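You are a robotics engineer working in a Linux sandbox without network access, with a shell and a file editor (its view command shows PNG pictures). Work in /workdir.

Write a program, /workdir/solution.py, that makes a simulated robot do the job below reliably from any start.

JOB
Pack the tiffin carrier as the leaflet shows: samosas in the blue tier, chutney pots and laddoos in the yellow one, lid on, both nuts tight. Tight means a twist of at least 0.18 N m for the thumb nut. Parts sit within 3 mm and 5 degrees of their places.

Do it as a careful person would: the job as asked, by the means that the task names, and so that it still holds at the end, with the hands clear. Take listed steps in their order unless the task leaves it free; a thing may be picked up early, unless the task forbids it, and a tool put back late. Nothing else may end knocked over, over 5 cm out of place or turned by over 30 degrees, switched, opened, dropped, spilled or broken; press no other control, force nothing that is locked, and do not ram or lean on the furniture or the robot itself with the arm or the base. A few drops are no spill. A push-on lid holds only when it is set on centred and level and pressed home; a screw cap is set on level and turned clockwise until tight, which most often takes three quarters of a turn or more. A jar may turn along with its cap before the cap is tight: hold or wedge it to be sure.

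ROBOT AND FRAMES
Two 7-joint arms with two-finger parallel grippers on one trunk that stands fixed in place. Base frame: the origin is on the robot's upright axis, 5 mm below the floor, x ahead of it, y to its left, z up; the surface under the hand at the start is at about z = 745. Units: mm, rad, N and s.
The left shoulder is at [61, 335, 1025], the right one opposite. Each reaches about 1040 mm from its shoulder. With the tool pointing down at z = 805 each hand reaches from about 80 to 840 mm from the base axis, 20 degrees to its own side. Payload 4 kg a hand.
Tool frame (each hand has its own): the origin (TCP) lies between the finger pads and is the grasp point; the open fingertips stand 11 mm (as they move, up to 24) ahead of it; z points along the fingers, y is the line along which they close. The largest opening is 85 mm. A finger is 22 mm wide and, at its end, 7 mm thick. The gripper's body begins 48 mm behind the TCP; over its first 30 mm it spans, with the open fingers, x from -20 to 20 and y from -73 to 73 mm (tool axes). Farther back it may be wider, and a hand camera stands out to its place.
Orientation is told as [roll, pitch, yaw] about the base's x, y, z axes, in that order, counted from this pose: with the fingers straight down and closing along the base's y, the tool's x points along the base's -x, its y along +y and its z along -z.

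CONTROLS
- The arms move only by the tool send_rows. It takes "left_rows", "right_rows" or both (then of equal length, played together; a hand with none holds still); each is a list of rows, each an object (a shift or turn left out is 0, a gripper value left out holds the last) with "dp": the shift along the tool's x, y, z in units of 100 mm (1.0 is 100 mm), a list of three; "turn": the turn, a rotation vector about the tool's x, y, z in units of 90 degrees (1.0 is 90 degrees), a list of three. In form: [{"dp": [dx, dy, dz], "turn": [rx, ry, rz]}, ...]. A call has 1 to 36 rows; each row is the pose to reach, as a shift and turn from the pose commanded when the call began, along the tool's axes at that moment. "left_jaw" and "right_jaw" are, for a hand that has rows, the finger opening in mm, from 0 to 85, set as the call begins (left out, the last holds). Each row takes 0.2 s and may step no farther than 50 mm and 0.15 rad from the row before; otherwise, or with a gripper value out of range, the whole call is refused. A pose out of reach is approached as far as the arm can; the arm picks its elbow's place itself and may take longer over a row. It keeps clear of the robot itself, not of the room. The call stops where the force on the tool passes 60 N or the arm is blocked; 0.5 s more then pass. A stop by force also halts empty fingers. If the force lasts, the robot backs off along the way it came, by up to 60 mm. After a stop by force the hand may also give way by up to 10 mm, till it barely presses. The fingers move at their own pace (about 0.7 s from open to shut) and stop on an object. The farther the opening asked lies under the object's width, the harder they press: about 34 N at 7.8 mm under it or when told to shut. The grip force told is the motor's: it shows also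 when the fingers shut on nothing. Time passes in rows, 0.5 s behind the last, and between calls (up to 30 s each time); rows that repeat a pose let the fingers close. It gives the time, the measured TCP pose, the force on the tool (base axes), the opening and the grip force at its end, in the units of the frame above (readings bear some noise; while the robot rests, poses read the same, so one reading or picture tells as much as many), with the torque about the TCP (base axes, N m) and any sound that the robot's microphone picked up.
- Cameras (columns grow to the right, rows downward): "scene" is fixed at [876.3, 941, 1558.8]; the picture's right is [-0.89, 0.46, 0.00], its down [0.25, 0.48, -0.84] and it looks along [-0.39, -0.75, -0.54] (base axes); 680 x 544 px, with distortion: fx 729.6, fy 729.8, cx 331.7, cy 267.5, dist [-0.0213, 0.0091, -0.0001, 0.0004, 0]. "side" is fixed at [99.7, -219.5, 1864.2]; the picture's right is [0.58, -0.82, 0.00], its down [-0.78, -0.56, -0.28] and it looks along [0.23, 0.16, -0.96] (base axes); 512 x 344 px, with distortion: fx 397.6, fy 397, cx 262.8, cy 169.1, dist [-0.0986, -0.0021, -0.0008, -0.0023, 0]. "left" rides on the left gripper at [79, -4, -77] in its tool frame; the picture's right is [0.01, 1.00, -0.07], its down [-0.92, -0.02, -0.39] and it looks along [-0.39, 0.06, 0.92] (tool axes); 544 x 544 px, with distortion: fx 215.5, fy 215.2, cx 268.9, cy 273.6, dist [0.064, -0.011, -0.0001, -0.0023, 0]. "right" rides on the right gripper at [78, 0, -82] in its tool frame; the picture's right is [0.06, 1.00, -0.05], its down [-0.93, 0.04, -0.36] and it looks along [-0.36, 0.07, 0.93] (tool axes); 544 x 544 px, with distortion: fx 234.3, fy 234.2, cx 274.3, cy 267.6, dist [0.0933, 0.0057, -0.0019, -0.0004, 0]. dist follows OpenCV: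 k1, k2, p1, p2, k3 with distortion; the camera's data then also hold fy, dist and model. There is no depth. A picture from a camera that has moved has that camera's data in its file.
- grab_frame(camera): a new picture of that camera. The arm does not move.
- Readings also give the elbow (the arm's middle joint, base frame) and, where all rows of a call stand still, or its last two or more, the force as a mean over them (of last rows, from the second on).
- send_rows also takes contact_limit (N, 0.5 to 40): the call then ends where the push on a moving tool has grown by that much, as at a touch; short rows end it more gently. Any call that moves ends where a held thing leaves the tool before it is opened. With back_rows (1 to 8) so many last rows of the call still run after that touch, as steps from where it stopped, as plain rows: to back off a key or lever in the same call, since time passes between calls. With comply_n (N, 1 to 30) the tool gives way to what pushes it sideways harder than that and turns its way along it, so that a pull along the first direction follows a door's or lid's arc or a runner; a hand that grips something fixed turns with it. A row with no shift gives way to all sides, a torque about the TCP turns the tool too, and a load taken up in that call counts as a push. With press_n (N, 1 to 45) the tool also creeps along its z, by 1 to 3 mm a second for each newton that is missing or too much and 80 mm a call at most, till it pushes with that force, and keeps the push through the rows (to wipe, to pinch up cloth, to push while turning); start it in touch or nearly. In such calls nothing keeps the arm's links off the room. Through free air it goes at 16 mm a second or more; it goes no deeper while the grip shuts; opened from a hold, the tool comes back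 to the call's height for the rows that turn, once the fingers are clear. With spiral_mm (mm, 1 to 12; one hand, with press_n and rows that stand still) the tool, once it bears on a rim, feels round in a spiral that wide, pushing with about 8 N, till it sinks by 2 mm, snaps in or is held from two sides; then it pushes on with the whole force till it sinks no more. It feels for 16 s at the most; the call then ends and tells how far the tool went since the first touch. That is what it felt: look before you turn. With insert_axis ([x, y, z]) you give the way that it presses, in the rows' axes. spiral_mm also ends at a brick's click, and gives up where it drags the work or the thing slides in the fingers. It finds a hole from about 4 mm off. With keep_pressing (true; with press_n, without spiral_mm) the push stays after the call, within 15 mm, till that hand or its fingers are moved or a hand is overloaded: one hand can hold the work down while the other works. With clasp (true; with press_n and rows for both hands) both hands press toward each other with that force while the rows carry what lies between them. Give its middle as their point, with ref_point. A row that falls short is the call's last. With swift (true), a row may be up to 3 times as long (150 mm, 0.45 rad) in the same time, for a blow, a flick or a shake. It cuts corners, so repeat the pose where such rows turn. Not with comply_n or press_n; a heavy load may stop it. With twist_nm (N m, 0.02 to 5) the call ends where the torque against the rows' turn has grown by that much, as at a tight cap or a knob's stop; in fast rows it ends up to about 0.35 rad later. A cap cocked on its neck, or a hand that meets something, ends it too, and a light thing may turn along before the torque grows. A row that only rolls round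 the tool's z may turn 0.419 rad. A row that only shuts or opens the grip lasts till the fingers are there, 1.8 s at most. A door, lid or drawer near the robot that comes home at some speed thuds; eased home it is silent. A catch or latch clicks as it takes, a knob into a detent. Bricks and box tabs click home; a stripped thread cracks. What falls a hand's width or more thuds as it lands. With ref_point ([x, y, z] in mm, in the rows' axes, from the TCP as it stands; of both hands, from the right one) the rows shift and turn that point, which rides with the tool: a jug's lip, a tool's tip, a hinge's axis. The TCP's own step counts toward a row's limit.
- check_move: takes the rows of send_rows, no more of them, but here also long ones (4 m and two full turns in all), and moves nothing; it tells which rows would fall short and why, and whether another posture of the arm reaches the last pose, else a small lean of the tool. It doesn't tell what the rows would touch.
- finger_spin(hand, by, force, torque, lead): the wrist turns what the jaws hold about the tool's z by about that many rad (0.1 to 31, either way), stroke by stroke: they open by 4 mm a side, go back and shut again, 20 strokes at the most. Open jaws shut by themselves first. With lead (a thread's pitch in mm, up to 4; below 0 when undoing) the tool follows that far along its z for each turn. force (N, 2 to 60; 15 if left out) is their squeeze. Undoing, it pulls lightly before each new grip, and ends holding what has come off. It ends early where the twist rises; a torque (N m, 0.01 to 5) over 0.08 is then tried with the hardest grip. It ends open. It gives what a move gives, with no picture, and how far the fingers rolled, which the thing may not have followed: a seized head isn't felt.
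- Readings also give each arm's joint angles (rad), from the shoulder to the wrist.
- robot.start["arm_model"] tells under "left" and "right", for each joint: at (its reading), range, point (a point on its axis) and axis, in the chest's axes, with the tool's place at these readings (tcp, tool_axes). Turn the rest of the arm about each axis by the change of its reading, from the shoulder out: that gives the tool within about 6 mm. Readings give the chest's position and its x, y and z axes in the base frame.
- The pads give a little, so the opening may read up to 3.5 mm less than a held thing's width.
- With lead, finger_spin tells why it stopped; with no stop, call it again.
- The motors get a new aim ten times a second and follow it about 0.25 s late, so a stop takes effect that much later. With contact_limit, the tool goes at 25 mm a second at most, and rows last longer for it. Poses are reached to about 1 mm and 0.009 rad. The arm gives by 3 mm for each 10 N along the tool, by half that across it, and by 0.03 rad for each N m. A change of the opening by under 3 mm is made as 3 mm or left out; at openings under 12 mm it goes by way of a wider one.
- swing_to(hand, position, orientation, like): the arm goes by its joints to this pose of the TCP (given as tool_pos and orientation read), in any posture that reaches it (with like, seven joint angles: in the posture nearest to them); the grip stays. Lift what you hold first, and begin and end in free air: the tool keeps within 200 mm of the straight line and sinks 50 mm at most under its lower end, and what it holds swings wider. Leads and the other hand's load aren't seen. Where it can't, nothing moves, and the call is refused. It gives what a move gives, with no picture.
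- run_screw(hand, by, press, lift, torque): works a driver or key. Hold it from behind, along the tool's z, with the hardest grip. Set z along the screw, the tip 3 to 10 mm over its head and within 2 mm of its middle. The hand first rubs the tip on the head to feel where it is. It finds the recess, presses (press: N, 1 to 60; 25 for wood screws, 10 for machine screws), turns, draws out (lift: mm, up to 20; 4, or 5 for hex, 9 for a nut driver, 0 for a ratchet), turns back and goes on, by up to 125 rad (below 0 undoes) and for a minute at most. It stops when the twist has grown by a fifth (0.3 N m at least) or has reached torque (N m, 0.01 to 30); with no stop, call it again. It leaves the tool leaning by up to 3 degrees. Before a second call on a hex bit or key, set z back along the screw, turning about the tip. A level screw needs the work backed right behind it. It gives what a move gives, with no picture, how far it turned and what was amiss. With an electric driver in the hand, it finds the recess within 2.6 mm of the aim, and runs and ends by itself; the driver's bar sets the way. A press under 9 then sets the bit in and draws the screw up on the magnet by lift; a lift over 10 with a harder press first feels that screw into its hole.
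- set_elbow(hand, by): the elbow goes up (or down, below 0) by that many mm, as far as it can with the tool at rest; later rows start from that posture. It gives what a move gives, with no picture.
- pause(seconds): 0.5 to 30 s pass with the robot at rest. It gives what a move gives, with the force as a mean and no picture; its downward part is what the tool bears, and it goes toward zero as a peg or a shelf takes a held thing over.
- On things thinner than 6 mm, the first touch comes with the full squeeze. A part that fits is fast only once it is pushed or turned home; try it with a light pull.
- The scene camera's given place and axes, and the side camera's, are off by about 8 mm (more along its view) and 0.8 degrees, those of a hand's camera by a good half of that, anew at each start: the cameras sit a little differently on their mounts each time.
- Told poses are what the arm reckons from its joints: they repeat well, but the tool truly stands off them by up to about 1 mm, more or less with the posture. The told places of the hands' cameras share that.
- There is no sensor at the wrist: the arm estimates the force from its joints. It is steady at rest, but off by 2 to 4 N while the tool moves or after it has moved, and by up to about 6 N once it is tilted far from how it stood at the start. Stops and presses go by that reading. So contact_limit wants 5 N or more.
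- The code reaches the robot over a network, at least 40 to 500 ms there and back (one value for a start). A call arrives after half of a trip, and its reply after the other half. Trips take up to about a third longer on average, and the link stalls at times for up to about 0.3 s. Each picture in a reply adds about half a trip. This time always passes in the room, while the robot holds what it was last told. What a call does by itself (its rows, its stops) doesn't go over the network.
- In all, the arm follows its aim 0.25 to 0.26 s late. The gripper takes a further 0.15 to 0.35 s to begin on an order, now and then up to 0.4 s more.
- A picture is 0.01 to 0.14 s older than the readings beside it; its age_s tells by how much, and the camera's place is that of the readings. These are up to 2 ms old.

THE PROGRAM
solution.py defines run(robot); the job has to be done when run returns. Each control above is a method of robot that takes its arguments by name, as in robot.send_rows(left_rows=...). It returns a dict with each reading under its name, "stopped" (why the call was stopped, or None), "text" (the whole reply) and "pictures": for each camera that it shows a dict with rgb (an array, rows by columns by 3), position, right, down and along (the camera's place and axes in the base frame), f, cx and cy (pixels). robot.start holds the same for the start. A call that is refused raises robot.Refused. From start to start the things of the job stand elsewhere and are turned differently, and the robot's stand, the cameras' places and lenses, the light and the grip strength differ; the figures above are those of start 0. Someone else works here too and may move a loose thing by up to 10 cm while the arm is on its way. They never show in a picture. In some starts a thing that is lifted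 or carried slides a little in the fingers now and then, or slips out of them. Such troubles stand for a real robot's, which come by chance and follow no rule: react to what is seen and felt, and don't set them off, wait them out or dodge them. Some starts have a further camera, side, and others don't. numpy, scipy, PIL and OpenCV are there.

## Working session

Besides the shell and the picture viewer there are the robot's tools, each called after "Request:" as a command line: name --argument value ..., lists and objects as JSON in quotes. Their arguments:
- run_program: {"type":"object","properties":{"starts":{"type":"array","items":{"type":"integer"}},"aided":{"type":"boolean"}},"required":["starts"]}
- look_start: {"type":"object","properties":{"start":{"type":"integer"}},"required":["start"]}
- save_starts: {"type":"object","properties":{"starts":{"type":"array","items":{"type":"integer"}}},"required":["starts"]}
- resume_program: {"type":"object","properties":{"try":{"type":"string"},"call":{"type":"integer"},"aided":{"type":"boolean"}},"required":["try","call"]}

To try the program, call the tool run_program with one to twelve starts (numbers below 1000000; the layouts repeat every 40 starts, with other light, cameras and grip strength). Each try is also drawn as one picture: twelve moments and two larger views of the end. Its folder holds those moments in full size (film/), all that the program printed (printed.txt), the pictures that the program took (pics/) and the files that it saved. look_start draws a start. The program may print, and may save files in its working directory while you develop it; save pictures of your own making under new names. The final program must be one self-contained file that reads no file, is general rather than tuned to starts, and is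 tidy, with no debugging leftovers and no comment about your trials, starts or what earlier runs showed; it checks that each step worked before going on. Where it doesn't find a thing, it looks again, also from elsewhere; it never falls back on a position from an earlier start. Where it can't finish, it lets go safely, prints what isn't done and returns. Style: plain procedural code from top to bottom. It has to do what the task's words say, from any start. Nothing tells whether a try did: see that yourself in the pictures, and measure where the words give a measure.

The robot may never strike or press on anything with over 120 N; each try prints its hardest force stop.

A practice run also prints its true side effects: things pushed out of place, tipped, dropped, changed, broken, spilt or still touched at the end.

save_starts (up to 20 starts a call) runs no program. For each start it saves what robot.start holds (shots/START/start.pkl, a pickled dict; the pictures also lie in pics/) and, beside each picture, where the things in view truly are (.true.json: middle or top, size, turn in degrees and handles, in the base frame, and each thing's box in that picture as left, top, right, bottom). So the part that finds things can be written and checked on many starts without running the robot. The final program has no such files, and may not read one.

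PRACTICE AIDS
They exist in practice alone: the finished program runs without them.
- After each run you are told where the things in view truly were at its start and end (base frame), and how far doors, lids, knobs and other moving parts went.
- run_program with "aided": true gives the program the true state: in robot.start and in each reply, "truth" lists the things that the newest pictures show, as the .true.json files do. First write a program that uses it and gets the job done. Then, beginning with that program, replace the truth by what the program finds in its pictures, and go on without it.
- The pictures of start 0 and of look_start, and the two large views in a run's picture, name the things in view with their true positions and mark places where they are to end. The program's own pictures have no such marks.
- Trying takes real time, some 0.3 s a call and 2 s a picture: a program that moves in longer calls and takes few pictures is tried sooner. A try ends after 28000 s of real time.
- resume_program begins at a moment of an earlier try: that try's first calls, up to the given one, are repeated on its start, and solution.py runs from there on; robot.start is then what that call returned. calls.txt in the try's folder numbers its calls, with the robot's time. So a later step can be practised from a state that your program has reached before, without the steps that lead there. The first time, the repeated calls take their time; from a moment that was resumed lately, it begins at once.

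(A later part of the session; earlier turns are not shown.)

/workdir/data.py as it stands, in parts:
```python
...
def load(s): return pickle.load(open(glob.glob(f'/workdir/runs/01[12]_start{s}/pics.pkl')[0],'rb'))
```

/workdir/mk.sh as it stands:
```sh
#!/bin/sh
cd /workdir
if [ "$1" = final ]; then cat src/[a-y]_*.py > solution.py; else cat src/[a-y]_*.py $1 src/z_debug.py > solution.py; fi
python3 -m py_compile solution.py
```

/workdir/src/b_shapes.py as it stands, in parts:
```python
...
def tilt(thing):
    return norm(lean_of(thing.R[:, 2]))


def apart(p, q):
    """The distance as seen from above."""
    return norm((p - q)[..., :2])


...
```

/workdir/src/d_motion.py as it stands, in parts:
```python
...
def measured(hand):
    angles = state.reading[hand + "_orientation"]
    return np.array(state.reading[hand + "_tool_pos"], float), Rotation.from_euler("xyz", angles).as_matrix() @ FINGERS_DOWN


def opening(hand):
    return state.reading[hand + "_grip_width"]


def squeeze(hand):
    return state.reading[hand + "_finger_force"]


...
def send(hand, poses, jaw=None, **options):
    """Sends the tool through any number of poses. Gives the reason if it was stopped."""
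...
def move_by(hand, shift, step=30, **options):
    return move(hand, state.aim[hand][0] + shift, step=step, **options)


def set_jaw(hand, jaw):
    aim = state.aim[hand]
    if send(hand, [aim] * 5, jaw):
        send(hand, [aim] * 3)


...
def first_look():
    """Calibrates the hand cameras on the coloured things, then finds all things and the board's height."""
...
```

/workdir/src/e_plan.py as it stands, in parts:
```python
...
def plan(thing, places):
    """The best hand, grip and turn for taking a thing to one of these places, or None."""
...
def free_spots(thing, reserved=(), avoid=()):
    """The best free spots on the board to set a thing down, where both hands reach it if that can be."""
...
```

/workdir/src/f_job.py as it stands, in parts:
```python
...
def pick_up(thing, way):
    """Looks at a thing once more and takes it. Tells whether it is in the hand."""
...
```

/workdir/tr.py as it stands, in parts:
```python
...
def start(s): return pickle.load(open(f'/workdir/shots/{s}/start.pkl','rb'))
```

```bash
cd /workdir; cat x/soft3.py | head -40; cat x/vib1.py | head -30; cat > x/j1.py <<'E'
def run(robot):
    h='right'
    def jaw(j,n=5):
        r=robot.send_rows(**{h+'_rows':[{}]*n,**({h+'_jaw':j} if j else {})})
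        print(j,r[h+'_grip_width'],r[h+'_finger_force'],r['stopped'] or '',r['text'].split(']]')[-1].strip()[:100]); return r
    print(robot.start[h+'_grip_width'],robot.start[h+'_finger_force'])
    for _ in range(3): jaw(None,1)
    r=robot.grab_frame(camera=h); print([q for q in r['truth'] if q['name']=='samosa'][0])
E
cp x/j1.py solution.py
```

```text
def init(robot):
    state.__dict__.update(robot=robot, reading=robot.start, resting=set(), white={}, scale=1.02, board=750.0,
                          correction={hand: np.zeros((4, 3)) for hand in HANDS}, things=[], stack=[], held=None,
                          setbacks=0, give={}, carrier_lost=False, random=np.random.default_rng(0))
    state.aim = {hand: measured(hand) for hand in HANDS}
OUT=[]
def close_on(hand, grip):
    o=[]; bad=0
    for d in np.arange(0.6,3.4,0.3):
        for rows in (1,5):
            send(hand,[state.aim[hand]],grip.width+3); r=[]
            for k in range(2):
                s=send(hand,[state.aim[hand]]*(rows if k==0 else 1),grip.width-d if k==0 else None)
                r.append((grip.width-opening(hand),squeeze(hand),bool(s)))
            o.append((d,rows,r)); bad+=r[0][2] or r[1][2] or r[1][1]>17
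        if bad>=2 or (bad and squeeze(hand)<.3) or (d>2.3 and squeeze(hand)<.2): break
    OUT.append((grip.name,hand[0],o))
    set_jaw(hand,grip.take)
_wr=within_reach
def within_reach(hand,p,R): return hand!=state.banned and _wr(hand,p,R)
def run(robot):
    init(robot); F=[]
    for h in HANDS: set_jaw(h,0); set_jaw(h,0); F.append(squeeze(h))
    first_look(); state.back = max(t.p[0] for t in state.things) + 45
    for kind in ('samosa','laddoo','pot','nut'):
        ts=sorted([t for t in state.things if t.kind==kind],key=lambda t:t.p[1])
        for i,t in enumerate([ts[0],ts[-1]]):
            n=len(OUT)
            for k in range(4):
                state.banned=HANDS[i] if k<2 else None
                w=plan(t,free_spots(t)) if len(OUT)==n else None
                if w: pick_up(t,w)
    pickle.dump((F,state.scale,OUT),open('out.pkl','wb'))

def resume(robot,f):
    import pickle
    s=pickle.load(open('/workdir/runs/'+f,'rb')); s=s[1] if isinstance(s,tuple) else s
    state.__dict__.update(s); state.robot=robot; state.reading=robot.start
    state.aim = {hand: measured(hand) for hand in HANDS}
_F0={}
def show(h,*pre):
    tr=state.robot.grab_frame(camera=h)['truth']; f=[q for q in tr if 'frame' in q['name']][0]; Rf=spin(np.radians(f['yaw']))
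    food=np.array([((np.array(q['centre'])-f['centre'])@Rf)[:2] for q in tr if q['name'] in ('samosa','laddoo')])
    if len(food)==6: _F0.setdefault('f',food); food=norm(food-_F0['f']).round()
    _log('SHOW',*pre,'F',state.reading[h+'_wrist_force'],'T',state.reading[h+'_torque'][2],f['centre'][:2],f['yaw'],'nuts',[(q['centre'][2],(q['yaw']-f['yaw'])%360) for q in tr if 'thumb' in q['name']],[(*q['foot_top_z'],q['tilt']) for q in tr if q['name'] in ('yellow tier','tiffin lid')],food)
def roll(hand,a,step=0.14,**k):
    p,R=state.aim[hand]; n=int(np.ceil(abs(a)/step))
    return send(hand,[(p,spin(-a*min(i,n)/n)@R) for i in range(1,n+2)],**k)
def both_on():
    nuts = dict(zip(HANDS, sorted((t for t in state.things if t.kind == "nut"), key=lambda t: -t.p[1])))
    state.resting=set(); state.setbacks=0
    for t in nuts.values(): t.turns=0
    for h in HANDS: leave_nut(h)
    look_at_nuts('left',nuts); park('left')
    for h in HANDS:
        out=bearing(nuts[h].p-the('lid').p)
        assert take_nut(h,nuts[h],tool_axes(out+np.pi-SIDE[h]*1.0+0.5))
    return nuts
def strokes(h,n,parts,sign=1):
    for k in range(n):
        if sign<0: set_jaw(h,38); roll(h,1.05)
        set_jaw(h,0)
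        for i in range(parts):
```

Request:
resume_program --try "034_start42" --call 334 --aided true

```text
start 42: the program ran to its end; ended at 616 s after 4 calls; force stops 0; side effects: tiffin samosa broken; picture: runs/036_start42/film.png
truly, at the start (base frame, mm): tiffin frame middle [555.0, -103.0, 794.0], turned -95.0 degrees; blue tier middle [599.0, 239.0, 761.0], turned -109.0 degrees; yellow tier middle [584.0, -441.0, 761.0], turned 33.0 degrees; samosa middle [415.0, 59.0, 752.0], turned 168.0 degrees; samosa middle [430.0, -44.0, 752.0], turned -15.0 degrees; samosa middle [388.0, -141.0, 752.0], turned 13.0 degrees; samosa middle [405.0, -240.0, 752.0], turned -170.0 degrees; chutney pot middle [525.0, 65.0, 757.0], turned -158.0 degrees; laddoo middle [596.0, 58.0, 757.0], turned -153.0 degrees; chutney pot middle [392.0, 243.0, 757.0], turned -88.0 degrees; laddoo middle [439.0, 311.0, 750.0], turned -175.0 degrees; tiffin lid middle [360.0, -409.0, 761.0], turned -111.0 degrees; thumb nut middle [374.0, 120.0, 748.0], turned 138.0 degrees; thumb nut middle [629.0, -166.0, 748.0], turned 99.0 degrees; grey pastry board middle [479.0, -118.0, 737.0], turned -91.0 degrees; tiffin carrier leaflet middle [838.0, 6.0, 861.0], turned -93.0 degrees
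truly, at the end (base frame, mm): tiffin frame middle [545.0, -90.0, 794.0], turned -95.0 degrees; blue tier middle [546.0, -91.0, 769.0], turned -95.0 degrees; yellow tier middle [584.0, -441.0, 761.0], turned 33.0 degrees; samosa middle [355.0, 59.0, 752.0], turned 169.0 degrees; samosa middle [525.0, -59.0, 763.0], turned -82.0 degrees; samosa middle [566.0, -125.0, 763.0], turned 100.0 degrees; samosa middle [578.0, -71.0, 763.0], turned -171.0 degrees; chutney pot middle [525.0, 65.0, 757.0], turned -158.0 degrees; laddoo middle [596.0, 58.0, 757.0], turned -153.0 degrees; chutney pot middle [392.0, 243.0, 757.0], turned -88.0 degrees; laddoo middle [439.0, 311.0, 750.0], turned -175.0 degrees; tiffin lid middle [360.0, -409.0, 761.0], turned -111.0 degrees; thumb nut middle [374.0, 120.0, 748.0], turned 138.0 degrees; thumb nut middle [629.0, -166.0, 748.0], turned 99.0 degrees; grey pastry board middle [479.0, -118.0, 737.0], turned -91.0 degrees
45.2 0.1
None 45.2 0.4  
None 45.2 0.0  
None 45.2 0.1  
{'name': 'samosa', 'centre': [355.0, 59.0, 752.0], 'size': [50.0, 45.0, 21.0], 'yaw': 169.0, 'tilt': 0, 'foot_top_z': [741.0, 762.0]}
```

```bash
cd /workdir && ls runs/*/out.pkl | head -20; python3 - <<'E'
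import pickle,glob
for f in sorted(glob.glob('/workdir/runs/*/out.pkl'))[:8]:
    try: F,s,O=pickle.load(open(f,'rb'))
    except Exception as e: print(f,e); continue
    print(f[14:26],F,round(s,3))
    for n,h,o in O:
        if n=='samosa': print('  ',n,h,' | '.join('%.1f: '%d+' '.join('%.1f/%.1f%s'%(a,b,'!' if c else '') for a,b,c in r[1:]) for d,rows,r in o if rows==5 or r[0][2] or r[1][2]))
E
```

```text
runs/018_start0/out.pkl
runs/018_start12/out.pkl
runs/018_start41/out.pkl
runs/018_start7/out.pkl
runs/018_start9/out.pkl
018_start0/o [27.1, 25.6] 0.999
   samosa r 0.6: 0.2/0.1 | 0.9: 0.2/1.1 | 1.2: 0.5/1.3 | 1.5: 0.5/1.4 | 1.8: 0.5/2.7 | 2.1: 0.8/3.0 | 2.4: 0.8/2.9 | 2.7: 0.8/3.6 | 3.0: 0.8/4.4 | 3.0: 0.8/3.6 | 3.3: 0.8/4.2
   samosa l 0.6: 0.2/0.6 | 0.9: 0.2/1.1 | 1.2: 0.2/1.1 | 1.5: 0.5/2.0 | 1.8: 0.5/3.1
018_start12/ [33.9, 33.6] 1.029
   samosa r 0.6: 0.2/0.2 | 0.9: 0.6/1.2 | 1.2: 0.2/0.8 | 1.5: 0.6/1.5 | 1.8: 1.0/3.0 | 2.1: -0.5/0.1! | 2.1: 1.4/1.2 | 2.4: 1.4/1.3 | 2.7: 1.7/2.8 | 3.0: 1.7/4.0 | 3.3: 2.1/4.3
   samosa l 0.6: 0.2/0.3 | 0.9: 0.6/0.6 | 1.2: 0.6/1.8 | 1.5: 0.6/1.2 | 1.8: 1.0/3.0 | 2.1: 1.4/0.8 | 2.4: 1.4/1.3 | 2.7: 1.7/2.2
018_start41/ [74.9, 74.5] 1.043
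   samosa r 0.6: 0.4/0.7 | 0.9: 0.1/0.3 | 1.2: 0.4/1.3 | 1.5: 0.4/2.3 | 1.8: 0.7/3.0 | 2.1: 1.7/8.6 | 2.4: 1.7/8.9 | 2.7: 1.4/7.0 | 3.0: 1.7/9.7 | 3.3: 2.0/11.5
   samosa l 0.6: 0.1/0.0 | 0.9: 0.4/1.5 | 1.2: 0.7/3.2 | 1.5: 0.4/2.3 | 1.8: 1.7/0.0
018_start7/o [28.4, 27.7] 1.013
   samosa r 0.6: 0.3/1.0 | 0.9: 0.3/1.0 | 1.2: 0.3/1.1 | 1.5: 0.3/1.3 | 1.8: 0.7/2.6 | 2.1: 0.7/3.3 | 2.4: 0.7/3.8 | 2.7: 1.0/4.7
   samosa l 0.6: -0.1/0.1 | 0.9: 0.3/1.0 | 1.2: 0.3/1.1 | 1.5: 0.7/3.0 | 1.8: 0.7/3.3 | 2.1: 0.7/3.2 | 2.4: 0.7/4.0! | 2.4: 0.7/3.5 | 2.7: 1.0/4.4 | 3.0: 1.0/4.7 | 3.3: 1.4/6.7
018_start9/o [77.1, 57.5] 0.98
   samosa r 0.6: -0.0/0.8 | 0.9: 0.8/1.7 | 1.2: 0.5/0.6 | 1.5: 1.1/2.0 | 1.8: 1.6/3.4 | 2.1: 2.4/7.6 | 2.4: 2.4/8.4 | 2.7: 2.1/4.6 | 3.0: 2.7/11.3 | 3.3: 2.1/6.5
   samosa l 0.6: 0.5/0.4 | 0.9: 0.5/0.0 | 1.2: 0.8/2.3 | 1.5: 0.8/0.8 | 1.8: 1.1/2.0 | 2.1: 1.1/2.9 | 2.4: 1.1/2.9 | 2.7: 1.6/4.5 | 3.0: 3.2/0.0
```

```bash
cd /workdir && cat > x/j1.py <<'E'
def run(robot):
    h='right'
    def jaw(j,n=5):
        r=robot.send_rows(**{h+'_rows':[{}]*n,**({h+'_jaw':j} if j else {})})
        return r,'%.1f/%.1f%s'%(r[h+'_grip_width'],r[h+'_finger_force'],'!' if r['stopped'] else '')
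    print(robot.start[h+'_grip_width'],robot.start[h+'_finger_force'])
    w=44.3325
    for s in (0.6,0.85,1.1,1.35,1.6,1.85,2.1):
        o=[]
        for k in range(16):
            r,t=jaw(w-s); o.append(t)
            if r['stopped']: break
            jaw(w-s+3.4)
        print(s,*o)
        if r['stopped']: break
E
cp x/j1.py solution.py
```

```text
(no output)
```

Request:
resume_program --try "034_start42" --call 333

```text
start 42: the program ran to its end; ended at 690 s after 41 calls; force stops 0; side effects: tiffin samosa broken; picture: runs/037_start42/film.png
truly, at the start (base frame, mm): tiffin frame middle [555.0, -103.0, 794.0], turned -95.0 degrees; blue tier middle [599.0, 239.0, 761.0], turned -109.0 degrees; yellow tier middle [584.0, -441.0, 761.0], turned 33.0 degrees; samosa middle [415.0, 59.0, 752.0], turned 168.0 degrees; samosa middle [430.0, -44.0, 752.0], turned -15.0 degrees; samosa middle [388.0, -141.0, 752.0], turned 13.0 degrees; samosa middle [405.0, -240.0, 752.0], turned -170.0 degrees; chutney pot middle [525.0, 65.0, 757.0], turned -158.0 degrees; laddoo middle [596.0, 58.0, 757.0], turned -153.0 degrees; chutney pot middle [392.0, 243.0, 757.0], turned -88.0 degrees; laddoo middle [439.0, 311.0, 750.0], turned -175.0 degrees; tiffin lid middle [360.0, -409.0, 761.0], turned -111.0 degrees; thumb nut middle [374.0, 120.0, 748.0], turned 138.0 degrees; thumb nut middle [629.0, -166.0, 748.0], turned 99.0 degrees; grey pastry board middle [479.0, -118.0, 737.0], turned -91.0 degrees; tiffin carrier leaflet middle [838.0, 6.0, 861.0], turned -93.0 degrees
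truly, at the end (base frame, mm): tiffin frame middle [545.0, -90.0, 794.0], turned -95.0 degrees; blue tier middle [546.0, -91.0, 769.0], turned -95.0 degrees; yellow tier middle [584.0, -441.0, 761.0], turned 33.0 degrees; samosa middle [354.0, 59.0, 752.0], turned 169.0 degrees; samosa middle [525.0, -59.0, 763.0], turned -82.0 degrees; samosa middle [566.0, -125.0, 763.0], turned 100.0 degrees; samosa middle [578.0, -71.0, 763.0], turned -171.0 degrees; chutney pot middle [525.0, 65.0, 757.0], turned -158.0 degrees; laddoo middle [596.0, 58.0, 757.0], turned -153.0 degrees; chutney pot middle [392.0, 243.0, 757.0], turned -88.0 degrees; laddoo middle [439.0, 311.0, 750.0], turned -175.0 degrees; tiffin lid middle [360.0, -409.0, 761.0], turned -111.0 degrees; thumb nut middle [374.0, 120.0, 748.0], turned 138.0 degrees; thumb nut middle [629.0, -166.0, 748.0], turned 99.0 degrees; grey pastry board middle [479.0, -118.0, 737.0], turned -91.0 degrees
47.1 0.1
0.6 44.5/0.7 44.5/1.0 44.5/0.2 44.5/0.1 43.7/1.1 43.7/1.1 44.1/0.6 44.1/1.0 44.1/0.9 44.1/0.2 44.1/0.4 44.1/0.1 44.1/1.1 44.5/0.9 44.5/0.7 44.5/0.3
0.85 43.7/1.3 43.7/0.9 43.7/0.8 44.1/0.8 44.1/0.1!
```

```bash
cd /workdir && grep -E "w 2[0-9.]* [2-9][0-9]\." runs/034_start42/log.txt | head -3 | cut -c1-150; cat > x/j1.py <<'E'
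def run(robot):
    h='right'
    def jaw(j,n=5):
        r=robot.send_rows(**{h+'_rows':[{}]*n,**({h+'_jaw':j} if j else {})})
        return r,'%.1f/%.1f%s'%(r[h+'_grip_width']-j,r[h+'_finger_force'],'!' if r['stopped'] else '')
    w=44.3325
    for s in (-1,0.1,0.35,0.6,0.85,1.1,1.35,1.6,1.85,2.1):
        o=[]
        for k in range(8 if s<0 else 25):
            r,t=jaw(w-s); o.append(t+'(%.1f)'%r[h+'_wrist_force'][2])
            if r['stopped']: print(r['text'][-300:]); break
            o[-1]+=jaw(w-s+3.4)[1].split('/')[0]
        print(s,*o[-12:])
        if r['stopped']: break
E
cp x/j1.py solution.py
```

```text
82 179 p30       . l {'contact_limit': 5} [544.5, -90.5, 845.3] F [0.8, 0.1, -1.5] T -0.13  w 25.1 92.5 
83 182 p30       . l {'contact_limit': 9} [544.3, -90.7, 782.3] F [0.3, 0.3, -1.5] T -0.09  w 25.1 92.5 
84 187 p30       . l {'contact_limit': 6} [544.2, -90.5, 779.9] F [0.4, 0.5, 0.8] T -0.05  w 25.1 93.1 
```

Request:
resume_program --try "034_start42" --call 333

```text
start 42: the program ran to its end; ended at 959 s after 179 calls; force stops 0; side effects: tiffin samosa broken; picture: runs/038_start42/film.png
truly, at the start (base frame, mm): tiffin frame middle [555.0, -103.0, 794.0], turned -95.0 degrees; blue tier middle [599.0, 239.0, 761.0], turned -109.0 degrees; yellow tier middle [584.0, -441.0, 761.0], turned 33.0 degrees; samosa middle [415.0, 59.0, 752.0], turned 168.0 degrees; samosa middle [430.0, -44.0, 752.0], turned -15.0 degrees; samosa middle [388.0, -141.0, 752.0], turned 13.0 degrees; samosa middle [405.0, -240.0, 752.0], turned -170.0 degrees; chutney pot middle [525.0, 65.0, 757.0], turned -158.0 degrees; laddoo middle [596.0, 58.0, 757.0], turned -153.0 degrees; chutney pot middle [392.0, 243.0, 757.0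], turned -88.0 degrees; laddoo middle [439.0, 311.0, 750.0], turned -175.0 degrees; tiffin lid middle [360.0, -409.0, 761.0], turned -111.0 degrees; thumb nut middle [374.0, 120.0, 748.0], turned 138.0 degrees; thumb nut middle [629.0, -166.0, 748.0], turned 99.0 degrees; grey pastry board middle [479.0, -118.0, 737.0], turned -91.0 degrees; tiffin carrier leaflet middle [838.0, 6.0, 861.0], turned -93.0 degrees
truly, at the end (base frame, mm): tiffin frame middle [545.0, -90.0, 794.0], turned -95.0 degrees; blue tier middle [546.0, -91.0, 769.0], turned -95.0 degrees; yellow tier middle [584.0, -441.0, 761.0], turned 33.0 degrees; samosa middle [354.0, 59.0, 752.0], turned 169.0 degrees; samosa middle [525.0, -59.0, 763.0], turned -82.0 degrees; samosa middle [566.0, -125.0, 763.0], turned 100.0 degrees; samosa middle [578.0, -71.0, 763.0], turned -171.0 degrees; chutney pot middle [525.0, 65.0, 757.0], turned -158.0 degrees; laddoo middle [596.0, 58.0, 757.0], turned -153.0 degrees; chutney pot middle [392.0, 243.0, 757.0], turned -88.0 degrees; laddoo middle [439.0, 311.0, 750.0], turned -175.0 degrees; tiffin lid middle [360.0, -409.0, 761.0], turned -111.0 degrees; thumb nut middle [374.0, 120.0, 748.0], turned 138.0 degrees; thumb nut middle [629.0, -166.0, 748.0], turned 99.0 degrees; grey pastry board middle [479.0, -118.0, 737.0], turned -91.0 degrees
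-1 1.8/0.1(0.9)-1.6 1.8/0.1(0.9)-1.6 1.8/0.1(0.9)-1.6 1.8/0.0(0.9)-1.6 1.8/0.1(0.9)-1.6 1.8/0.0(0.9)-1.6 1.8/0.0(0.9)-1.6 1.8/0.1(0.9)-1.6
0.1 0.3/0.5(1.0)0.7 0.3/0.1(1.0)0.7 0.3/1.1(1.1)0.7 0.3/0.3(1.0)-0.5 0.3/0.7(1.0)-0.5 0.3/0.5(0.5)-0.5 0.3/0.5(0.5)-0.5 0.3/0.3(0.5)-0.1 0.3/0.1(0.4)-0.5 0.3/0.5(-0.3)-0.1 0.3/0.4(-0.2)-0.1 0.6/0.3(-0.3)-0.1
0.35 0.8/0.0(-0.4)0.1 0.1/0.3(0.2)0.1 0.1/1.1(0.4)0.5 0.1/0.4(0.6)0.5 0.1/0.7(0.5)0.5 0.1/0.8(0.7)0.5 0.1/0.1(0.5)-0.3 0.1/1.0(0.6)-0.3 0.5/0.7(0.6)-0.3 0.5/0.9(0.4)-0.3 0.5/0.2(0.5)-0.3 0.5/0.6(0.7)-0.3
0.6 0.8/0.1(0.1)-0.0 -0.0/1.1(0.4)0.4 0.4/0.3(0.4)0.4 0.4/1.4(0.5)-0.4 0.4/0.3(0.3)-0.4 0.4/1.1(0.2)-0.4 0.4/0.8(0.4)-0.4 0.4/0.7(0.4)-0.0 0.8/0.1(0.5)-0.0 0.8/0.1(0.3)-0.0 0.8/0.6(0.6)-0.0 0.8/0.6(0.5)-0.0
elbow: [255.0, -112.0, 1327.1]
right joints allow a turn about the tool's z of: [2.793, -5.061]
chest position: [-0.2, -0.2, 1024.9]
chest axes: [[1.0, 0.0, 0.0], [0.0, 1.0, 0.0], [0.0, 0.0, 1.0]]
stopped in row 5 (right hand): the held thing left the tool; the commanded pose is now the measured one
0.85 0.2/1.3(1.0)0.2 0.2/0.6(0.7)0.2 0.2/1.1(1.0)0.6 0.2/1.0(0.6)-0.5 0.6/0.9(0.7)-0.2 0.6/0.7(0.8)-0.2 0.2/0.1!(0.4)
```

```bash
cd /workdir && grep -l finger_spin x/*.py; sed -n 8,30p x/soft.py; sed -n 8,24p x/soft2.py; for d in runs/02[5-9]* runs/03[0-4]*; do [ -f $d/log.txt ] && echo $d $(grep -E "contact_limit.* w [12][0-9]\.[0-9] [2-9][0-9]\." $d/log.txt | awk '{for(i=1;i<=NF;i++) if($i=="w") print int($(i+2))}' | sort -n | tail -1) $(grep close_gently $d/log.txt | awk '$6>42{printf "%s/%s ",$9,$10}'); done | awk 'NF>2' | sort -k2 -n | cut -c6- 
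```

```text
x/nut1.py
OUT=[]
def close_on(hand, grip):
    far=state.far; o=[]; best=0
    for d in np.arange(0.5,7.6,0.7):
        r=[]
        for k in range(3):
            set_jaw(hand, grip.width+13 if far else max(grip.width-d+3.1, grip.width+1))
            s=send(hand,[state.aim[hand]]*5,grip.width-d); c='C' if 'crack' in state.reading['text'] else ''
            if s: send(hand,[state.aim[hand]]*2)
            r.append('%.1f%s%s'%(squeeze(hand),'L' if s else '',c)); best=max(best,squeeze(hand))
        o.append('%.1f(%.1f):'%(d,grip.width-opening(hand))+','.join(r))
        if best>3 and squeeze(hand)<0.3*best: break
    OUT.append('%s %s %s '%(grip.name,hand[0],'far' if far else 'near')+' '.join(o))
    set_jaw(hand,grip.take)
def run(robot):
    init(robot); first_look(); state.back = max(t.p[0] for t in state.things) + 45
    for kind in ('samosa','laddoo','pot'):
        for i,t in enumerate([t for t in state.things if t.kind==kind]):
            state.far=i%2; n=len(OUT)
            for _ in range(3):
                w=plan(t,free_spots(t))
                if w and len(OUT)==n: pick_up(t,w)
    open('out.txt','w').write('\n'.join(OUT)+'\n')
OUT=[]
def close_on(hand, grip):
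    o=[]; p,R=state.aim[hand]
    if not OUT:
        r=state.robot.check_move(**{hand+'_rows':[{}]}); print(list(r.keys()))
    for d in (1.2,1.8,2.4,3.0,3.6):
        set_jaw(hand, grip.width+13 if state.far else max(grip.width-d+3.1, grip.width+1)); t0=state.reading['clock']; r=[]
        for k in range(6):
            s=send(hand,[(p+[0,0,0.02*(k%2)+0.02],R)],grip.width-d if k==0 else None); c='C' if 'crack' in state.reading['text'] else ''
            r.append('%.1f/%.1f%s%s'%(grip.width-opening(hand),squeeze(hand),'L' if s else '',c))
            if k==0: r[0]='t%.2f '%(state.reading['clock']-t0)+r[0]
        o.append(' %.1f: '%d+' '.join(r))
        if d>2 and squeeze(hand)<.25: break
    OUT.append('%s %s %s\n'%(grip.name,hand[0],'far' if state.far else 'near')+'\n'.join(o))
    set_jaw(hand,grip.take)
def run(robot):
    init(robot); first_look(); state.back = max(t.p[0] for t in state.things) + 45
034_start0 34 0.35/0.8 0.35/0.8 0.35/2.1 0.60/1.9
028_start17 35 0.60/0.9 0.60/0.7 0.85/0.9 0.35/0.9 0.60/0.3 0.85/0.4 0.85/2.2 0.35/1.4 0.60/2.0
031_start17 35 0.60/1.5 0.60/1.1 0.35/0.6 0.35/1.2 0.85/0.9 0.60/0.9 0.60/1.9 0.35/1.7 0.60/1.8
033_start17 35 0.60/0.8 0.60/1.1 0.60/0.7 0.60/0.9 0.60/0.8 0.85/1.0 0.35/1.3 0.60/2.0 0.60/2.5
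033_start7 35 0.35/1.7 0.35/1.5 0.60/1.9 0.35/1.7
034_start50 36 0.60/2.0 0.60/1.6 0.35/1.1 0.35/1.9 0.35/1.1 0.35/0.7 0.60/1.2 0.60/0.6 0.60/2.0 0.35/1.0 0.60/1.9 0.85/1.5
034_start46 38 0.60/1.6 0.60/0.9 0.60/1.5 0.60/1.0
034_start53 40 0.60/2.0 0.35/1.1 0.60/1.7 0.60/1.9
028_start12 42 0.35/1.4 0.60/2.2 0.35/1.4 0.35/1.9
031_start12 42 0.35/1.5 0.35/1.4 0.35/0.9 0.60/1.2
033_start12 42 0.60/1.0 0.35/1.0 0.60/1.9 0.60/1.9
034_start12 42 0.35/1.2 0.60/1.8 0.35/1.3 0.35/1.0
031_start3 48 0.60/1.8 0.35/0.6 0.60/2.0 0.35/1.0 0.85/1.3
028_start3 49 0.60/1.2 0.35/1.4 0.60/1.9 0.35/1.6 0.85/1.8
028_start6 49 0.60/0.7 0.85/2.3 0.85/1.6 1.10/0.2
033_start3 49 0.60/1.6 0.60/0.7 0.35/1.4 0.35/0.8 0.85/2.1
034_start3 49 0.60/1.8 0.35/1.2 0.60/2.0 0.35/1.3 0.85/1.6
028_start13 54 0.60/0.7 0.85/1.5 0.35/0.8
031_start13 54 0.85/0.9 0.60/1.3 0.35/0.8 0.85/1.1
034_start59 68 0.60/1.7 0.35/1.0 0.35/1.0 0.35/1.3 0.85/1.8
031_start1 73 0.85/0.4 0.85/0.5 1.35/1.9 0.60/1.2 0.85/0.5 0.85/0.5
033_start1 74 0.85/0.0 0.85/1.1 0.85/0.3 0.85/0.6 0.85/0.7 0.85/0.7 0.85/0.2
028_start2 81 0.60/2.3 0.35/1.4 0.35/1.3 0.35/1.1
031_start2 81 0.60/2.6 0.35/1.9 0.35/1.1 0.35/1.7
028_start10 89 0.60/1.1 0.60/1.2 0.60/0.5 0.85/1.3 0.60/0.9 0.60/1.3 0.35/0.9 0.60/3.3 0.35/2.6
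028_start42 93 0.85/1.1 0.60/0.8 0.60/1.0 1.85/0.1 0.85/0.5
034_start42 93 0.85/0.5 0.60/1.0 0.85/0.0 1.85/0.1 0.35/1.2
```

```bash
cd /workdir && python3 - <<'E'
import pickle,glob
for f in sorted(glob.glob('/workdir/runs/*/out.pkl'))[:8]:
    F,s,O=pickle.load(open(f,'rb'))
    if 'start12' in f or 'start7' in f: continue
    print(f[14:26],F,round(s,3))
    for n,h,o in O:
        if n!='samosa' and h=='r' or n=='samosa' and 'start0' in f: print('  ',n,h,'|'.join('%.1f:'%d+' '.join('%.1f/%.1f%s'%(a,b,'!' if c else '') for a,b,c in r) for d,rows,r in o if rows==1 or r[0][2] or r[1][2]))
E
cat > x/j1.py <<'E'
def run(robot):
    h='right'
    for k in range(6):
        r=robot.finger_spin(hand=h,by=0.1*(-1)**(k+1),force=2,**({'lead':-1} if k==4 else {}))
        print(r['clock'],r[h+'_grip_width'],r[h+'_finger_force'],r[h+'_tool_pos'],r[h+'_orientation'],r['text'].split(']]')[-1].strip()[:200])
        if k==4: break
E
cp x/j1.py solution.py
```

```text
018_start0/o [27.1, 25.6] 0.999
   samosa r 0.6:0.2/0.6 0.2/0.1|0.9:0.5/1.1 0.5/1.5|1.2:0.5/1.4 0.5/1.9|1.5:0.5/2.1 0.5/1.8|1.8:0.5/1.9 0.5/2.2|2.1:0.8/2.6 0.8/3.3|2.4:0.8/3.5 0.8/3.0|2.7:0.8/3.7 0.8/3.4|3.0:0.8/3.0! 0.8/4.4|3.3:1.4/5.3 1.4/5.6
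   samosa l 0.6:0.2/0.5 0.2/0.7|0.9:0.5/1.4 0.5/1.1|1.2:0.5/1.9 0.5/1.8|1.5:0.5/2.5 0.5/2.5|1.5:0.5/2.3! 0.5/2.0|1.8:0.5/2.6 0.5/1.9|1.8:0.5/2.3! 0.5/3.1
   laddoo r 0.6:0.1/0.9 0.1/0.9|0.9:0.7/1.3 0.7/1.4|1.2:0.7/1.5 0.7/1.5|1.5:0.7/2.1 0.7/2.3|1.5:-1.7/1.7! 1.0/0.9|1.8:1.0/0.7 1.0/1.5|2.1:1.9/4.5 1.9/4.5|2.4:1.3/2.4 1.3/2.8|2.4:1.9/0.7! 1.9/2.0
   nut r 0.6:0.7/0.1 0.7/0.4|0.9:0.7/0.1 0.7/0.0|1.2:0.7/2.5 0.7/2.1|1.5:0.7/2.8 0.7/2.2|1.8:0.7/3.6 0.7/3.7|2.1:0.7/32.7 0.7/33.3
018_start41/ [74.9, 74.5] 1.043
   pot r 0.6:0.5/0.1 0.5/0.5|0.9:0.5/0.2 0.5/0.0|1.2:0.5/0.0 0.5/0.0|1.5:1.2/2.1 1.2/1.7|1.8:2.1/10.0 2.1/10.0|2.1:1.2/1.9 1.2/1.9|2.4:2.8/11.1 2.8/10.4|2.7:1.8/6.3 1.8/6.7|2.7:2.8/0.0! 3.1/0.1
   nut r 0.6:0.5/4.9 0.5/4.9|0.9:0.5/7.0 0.5/7.3|1.2:0.5/7.0 0.5/7.4|1.5:0.5/35.1 -4.0/2.2!|1.5:0.5/8.9! 0.5/7.9
018_start9/o [77.1, 57.5] 0.98
   pot r 0.6:0.5/0.8 0.5/0.5|0.9:0.5/0.2 0.5/0.1|1.2:0.5/2.5 0.5/2.8|1.5:0.8/4.8 0.8/4.6|1.8:0.8/5.9 0.8/6.0|2.1:0.8/6.8 0.8/7.1|2.1:0.8/7.8! 0.8/5.8|2.4:0.8/7.1 0.8/8.0|2.4:-2.1/1.4! 0.8/5.3
   nut r 0.6:0.8/2.0 0.8/2.3|0.9:0.8/0.7 0.8/0.6|1.2:0.8/0.3 0.8/0.1|1.5:0.8/5.9 0.8/6.0|1.8:0.8/8.2 0.8/8.1|2.1:0.8/51.8 -5.6/1.8!|2.1:0.8/12.1! 0.8/10.5
   nut r 0.6:0.8/0.0 0.8/0.1|0.9:0.3/0.2 0.8/0.1|1.2:0.8/4.6 0.8/5.2|1.5:0.8/6.9 0.8/7.3|1.8:0.8/8.6 0.8/9.0|2.1:0.8/23.4 -5.6/1.6!
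```

Request:
resume_program --try "034_start42" --call 333

```text
start 42: the program ran to its end; ended at 634 s after 5 calls; force stops 0; side effects: tiffin samosa broken; picture: runs/039_start42/film.png
truly, at the start (base frame, mm): tiffin frame middle [555.0, -103.0, 794.0], turned -95.0 degrees; blue tier middle [599.0, 239.0, 761.0], turned -109.0 degrees; yellow tier middle [584.0, -441.0, 761.0], turned 33.0 degrees; samosa middle [415.0, 59.0, 752.0], turned 168.0 degrees; samosa middle [430.0, -44.0, 752.0], turned -15.0 degrees; samosa middle [388.0, -141.0, 752.0], turned 13.0 degrees; samosa middle [405.0, -240.0, 752.0], turned -170.0 degrees; chutney pot middle [525.0, 65.0, 757.0], turned -158.0 degrees; laddoo middle [596.0, 58.0, 757.0], turned -153.0 degrees; chutney pot middle [392.0, 243.0, 757.0], turned -88.0 degrees; laddoo middle [439.0, 311.0, 750.0], turned -175.0 degrees; tiffin lid middle [360.0, -409.0, 761.0], turned -111.0 degrees; thumb nut middle [374.0, 120.0, 748.0], turned 138.0 degrees; thumb nut middle [629.0, -166.0, 748.0], turned 99.0 degrees; grey pastry board middle [479.0, -118.0, 737.0], turned -91.0 degrees; tiffin carrier leaflet middle [838.0, 6.0, 861.0], turned -93.0 degrees
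truly, at the end (base frame, mm): tiffin frame middle [545.0, -90.0, 794.0], turned -95.0 degrees; blue tier middle [546.0, -91.0, 769.0], turned -95.0 degrees; yellow tier middle [584.0, -441.0, 761.0], turned 33.0 degrees; samosa middle [354.0, 57.0, 752.0], turned 169.0 degrees; samosa middle [525.0, -59.0, 763.0], turned -82.0 degrees; samosa middle [566.0, -125.0, 763.0], turned 100.0 degrees; samosa middle [578.0, -71.0, 763.0], turned -171.0 degrees; chutney pot middle [525.0, 65.0, 757.0], turned -158.0 degrees; laddoo middle [596.0, 58.0, 757.0], turned -153.0 degrees; chutney pot middle [392.0, 243.0, 757.0], turned -88.0 degrees; laddoo middle [439.0, 311.0, 750.0], turned -175.0 degrees; tiffin lid middle [360.0, -409.0, 761.0], turned -111.0 degrees; thumb nut middle [374.0, 120.0, 748.0], turned 138.0 degrees; thumb nut middle [629.0, -166.0, 748.0], turned 99.0 degrees; grey pastry board middle [479.0, -118.0, 737.0], turned -91.0 degrees
611.8 25.1 37.9 [354.2, 57.8, 771.4] [-0.004, 0.002, 2.948] fingers rolled: 0.0
strokes: 0
stopped: the grip shut on nothing
616.7 28.1 0.1 [354.2, 58.2, 771.8] [-0.005, 0.002, 2.85] fingers rolled: 0.105
strokes: 1
622.3 28.1 0.0 [354.1, 58.3, 772.0] [-0.005, 0.002, 2.945] fingers rolled: -0.105
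strokes: 1
627.8 28.1 0.7 [354.1, 58.0, 771.2] [-0.005, 0.002, 2.85] fingers rolled: 0.105
strokes: 1
633.4 28.1 0.0 [354.1, 57.8, 771.4] [-0.005, 0.002, 2.946] fingers rolled: -0.105
strokes: 1
```

```bash
cd /workdir && cat > x/soft4.py <<'E'


OUT=[]
def close_on(hand, grip):
    o=[]; held=0; kicks=0; name={'pot':'chutney pot'}.get(grip.name,grip.name)
    def z():
        tr=state.robot.grab_frame(camera=hand)['truth']; p=measured(hand)[0]
        return min((q for q in tr if q['name']==name),key=lambda q:apart(np.array(q['centre']),p))['centre'][2]
    z0=z()
    for d in np.arange(-0.6,2.0,0.15):
        r=[]; lift=None
        for rep in range(2 if held<2 else 6):
            send(hand,[state.aim[hand]]*2,grip.width-d+3.4); s=send(hand,[state.aim[hand]]*5,grip.width-d); f=[squeeze(hand)]
            for k in range(3 if held<2 else 1): s=send(hand,[state.aim[hand]]) or s; f.append(squeeze(hand))
            r.append((grip.width-opening(hand),f,bool(s))); kicks+=bool(s) or max(f)>12
            if kicks: break
        if not kicks and held<2 and np.mean(f[1:])>0.18:
            move_by(hand,8*UP,step=8); state.robot.pause(seconds=15); lift=z()-z0; held+=lift>=7; move_by(hand,-min(lift,8)*UP,step=2)
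            set_jaw(hand,grip.width+4); move_by(hand,-(8-min(lift,8))*UP)
        o.append((d,r,lift))
        if kicks: break
    OUT.append((grip.name,hand[0],o)); pickle.dump((state.F,state.scale,OUT),open('out.pkl','wb'))
    set_jaw(hand,grip.take)
def do_job():
    state.F=[]; state.setbacks=0
    for h in HANDS: set_jaw(h,0); set_jaw(h,0); state.F.append(squeeze(h))
    first_look()
    for kind,n in (('samosa',2),('laddoo',1),('pot',1)):
        for t in sorted([t for t in state.things if t.kind==kind],key=lambda t:tilt(t)+abs(t.p[2]-state.board)/100)[:n]:
            m=len(OUT)
            for k in range(3):
                w=plan(t,free_spots(t)) if len(OUT)==m else None
                if w: pick_up(t,w)
def clear_hands(): pass
def open_steps(): return []
E
./mk.sh x/soft4.py
```

```text
(no output)
```

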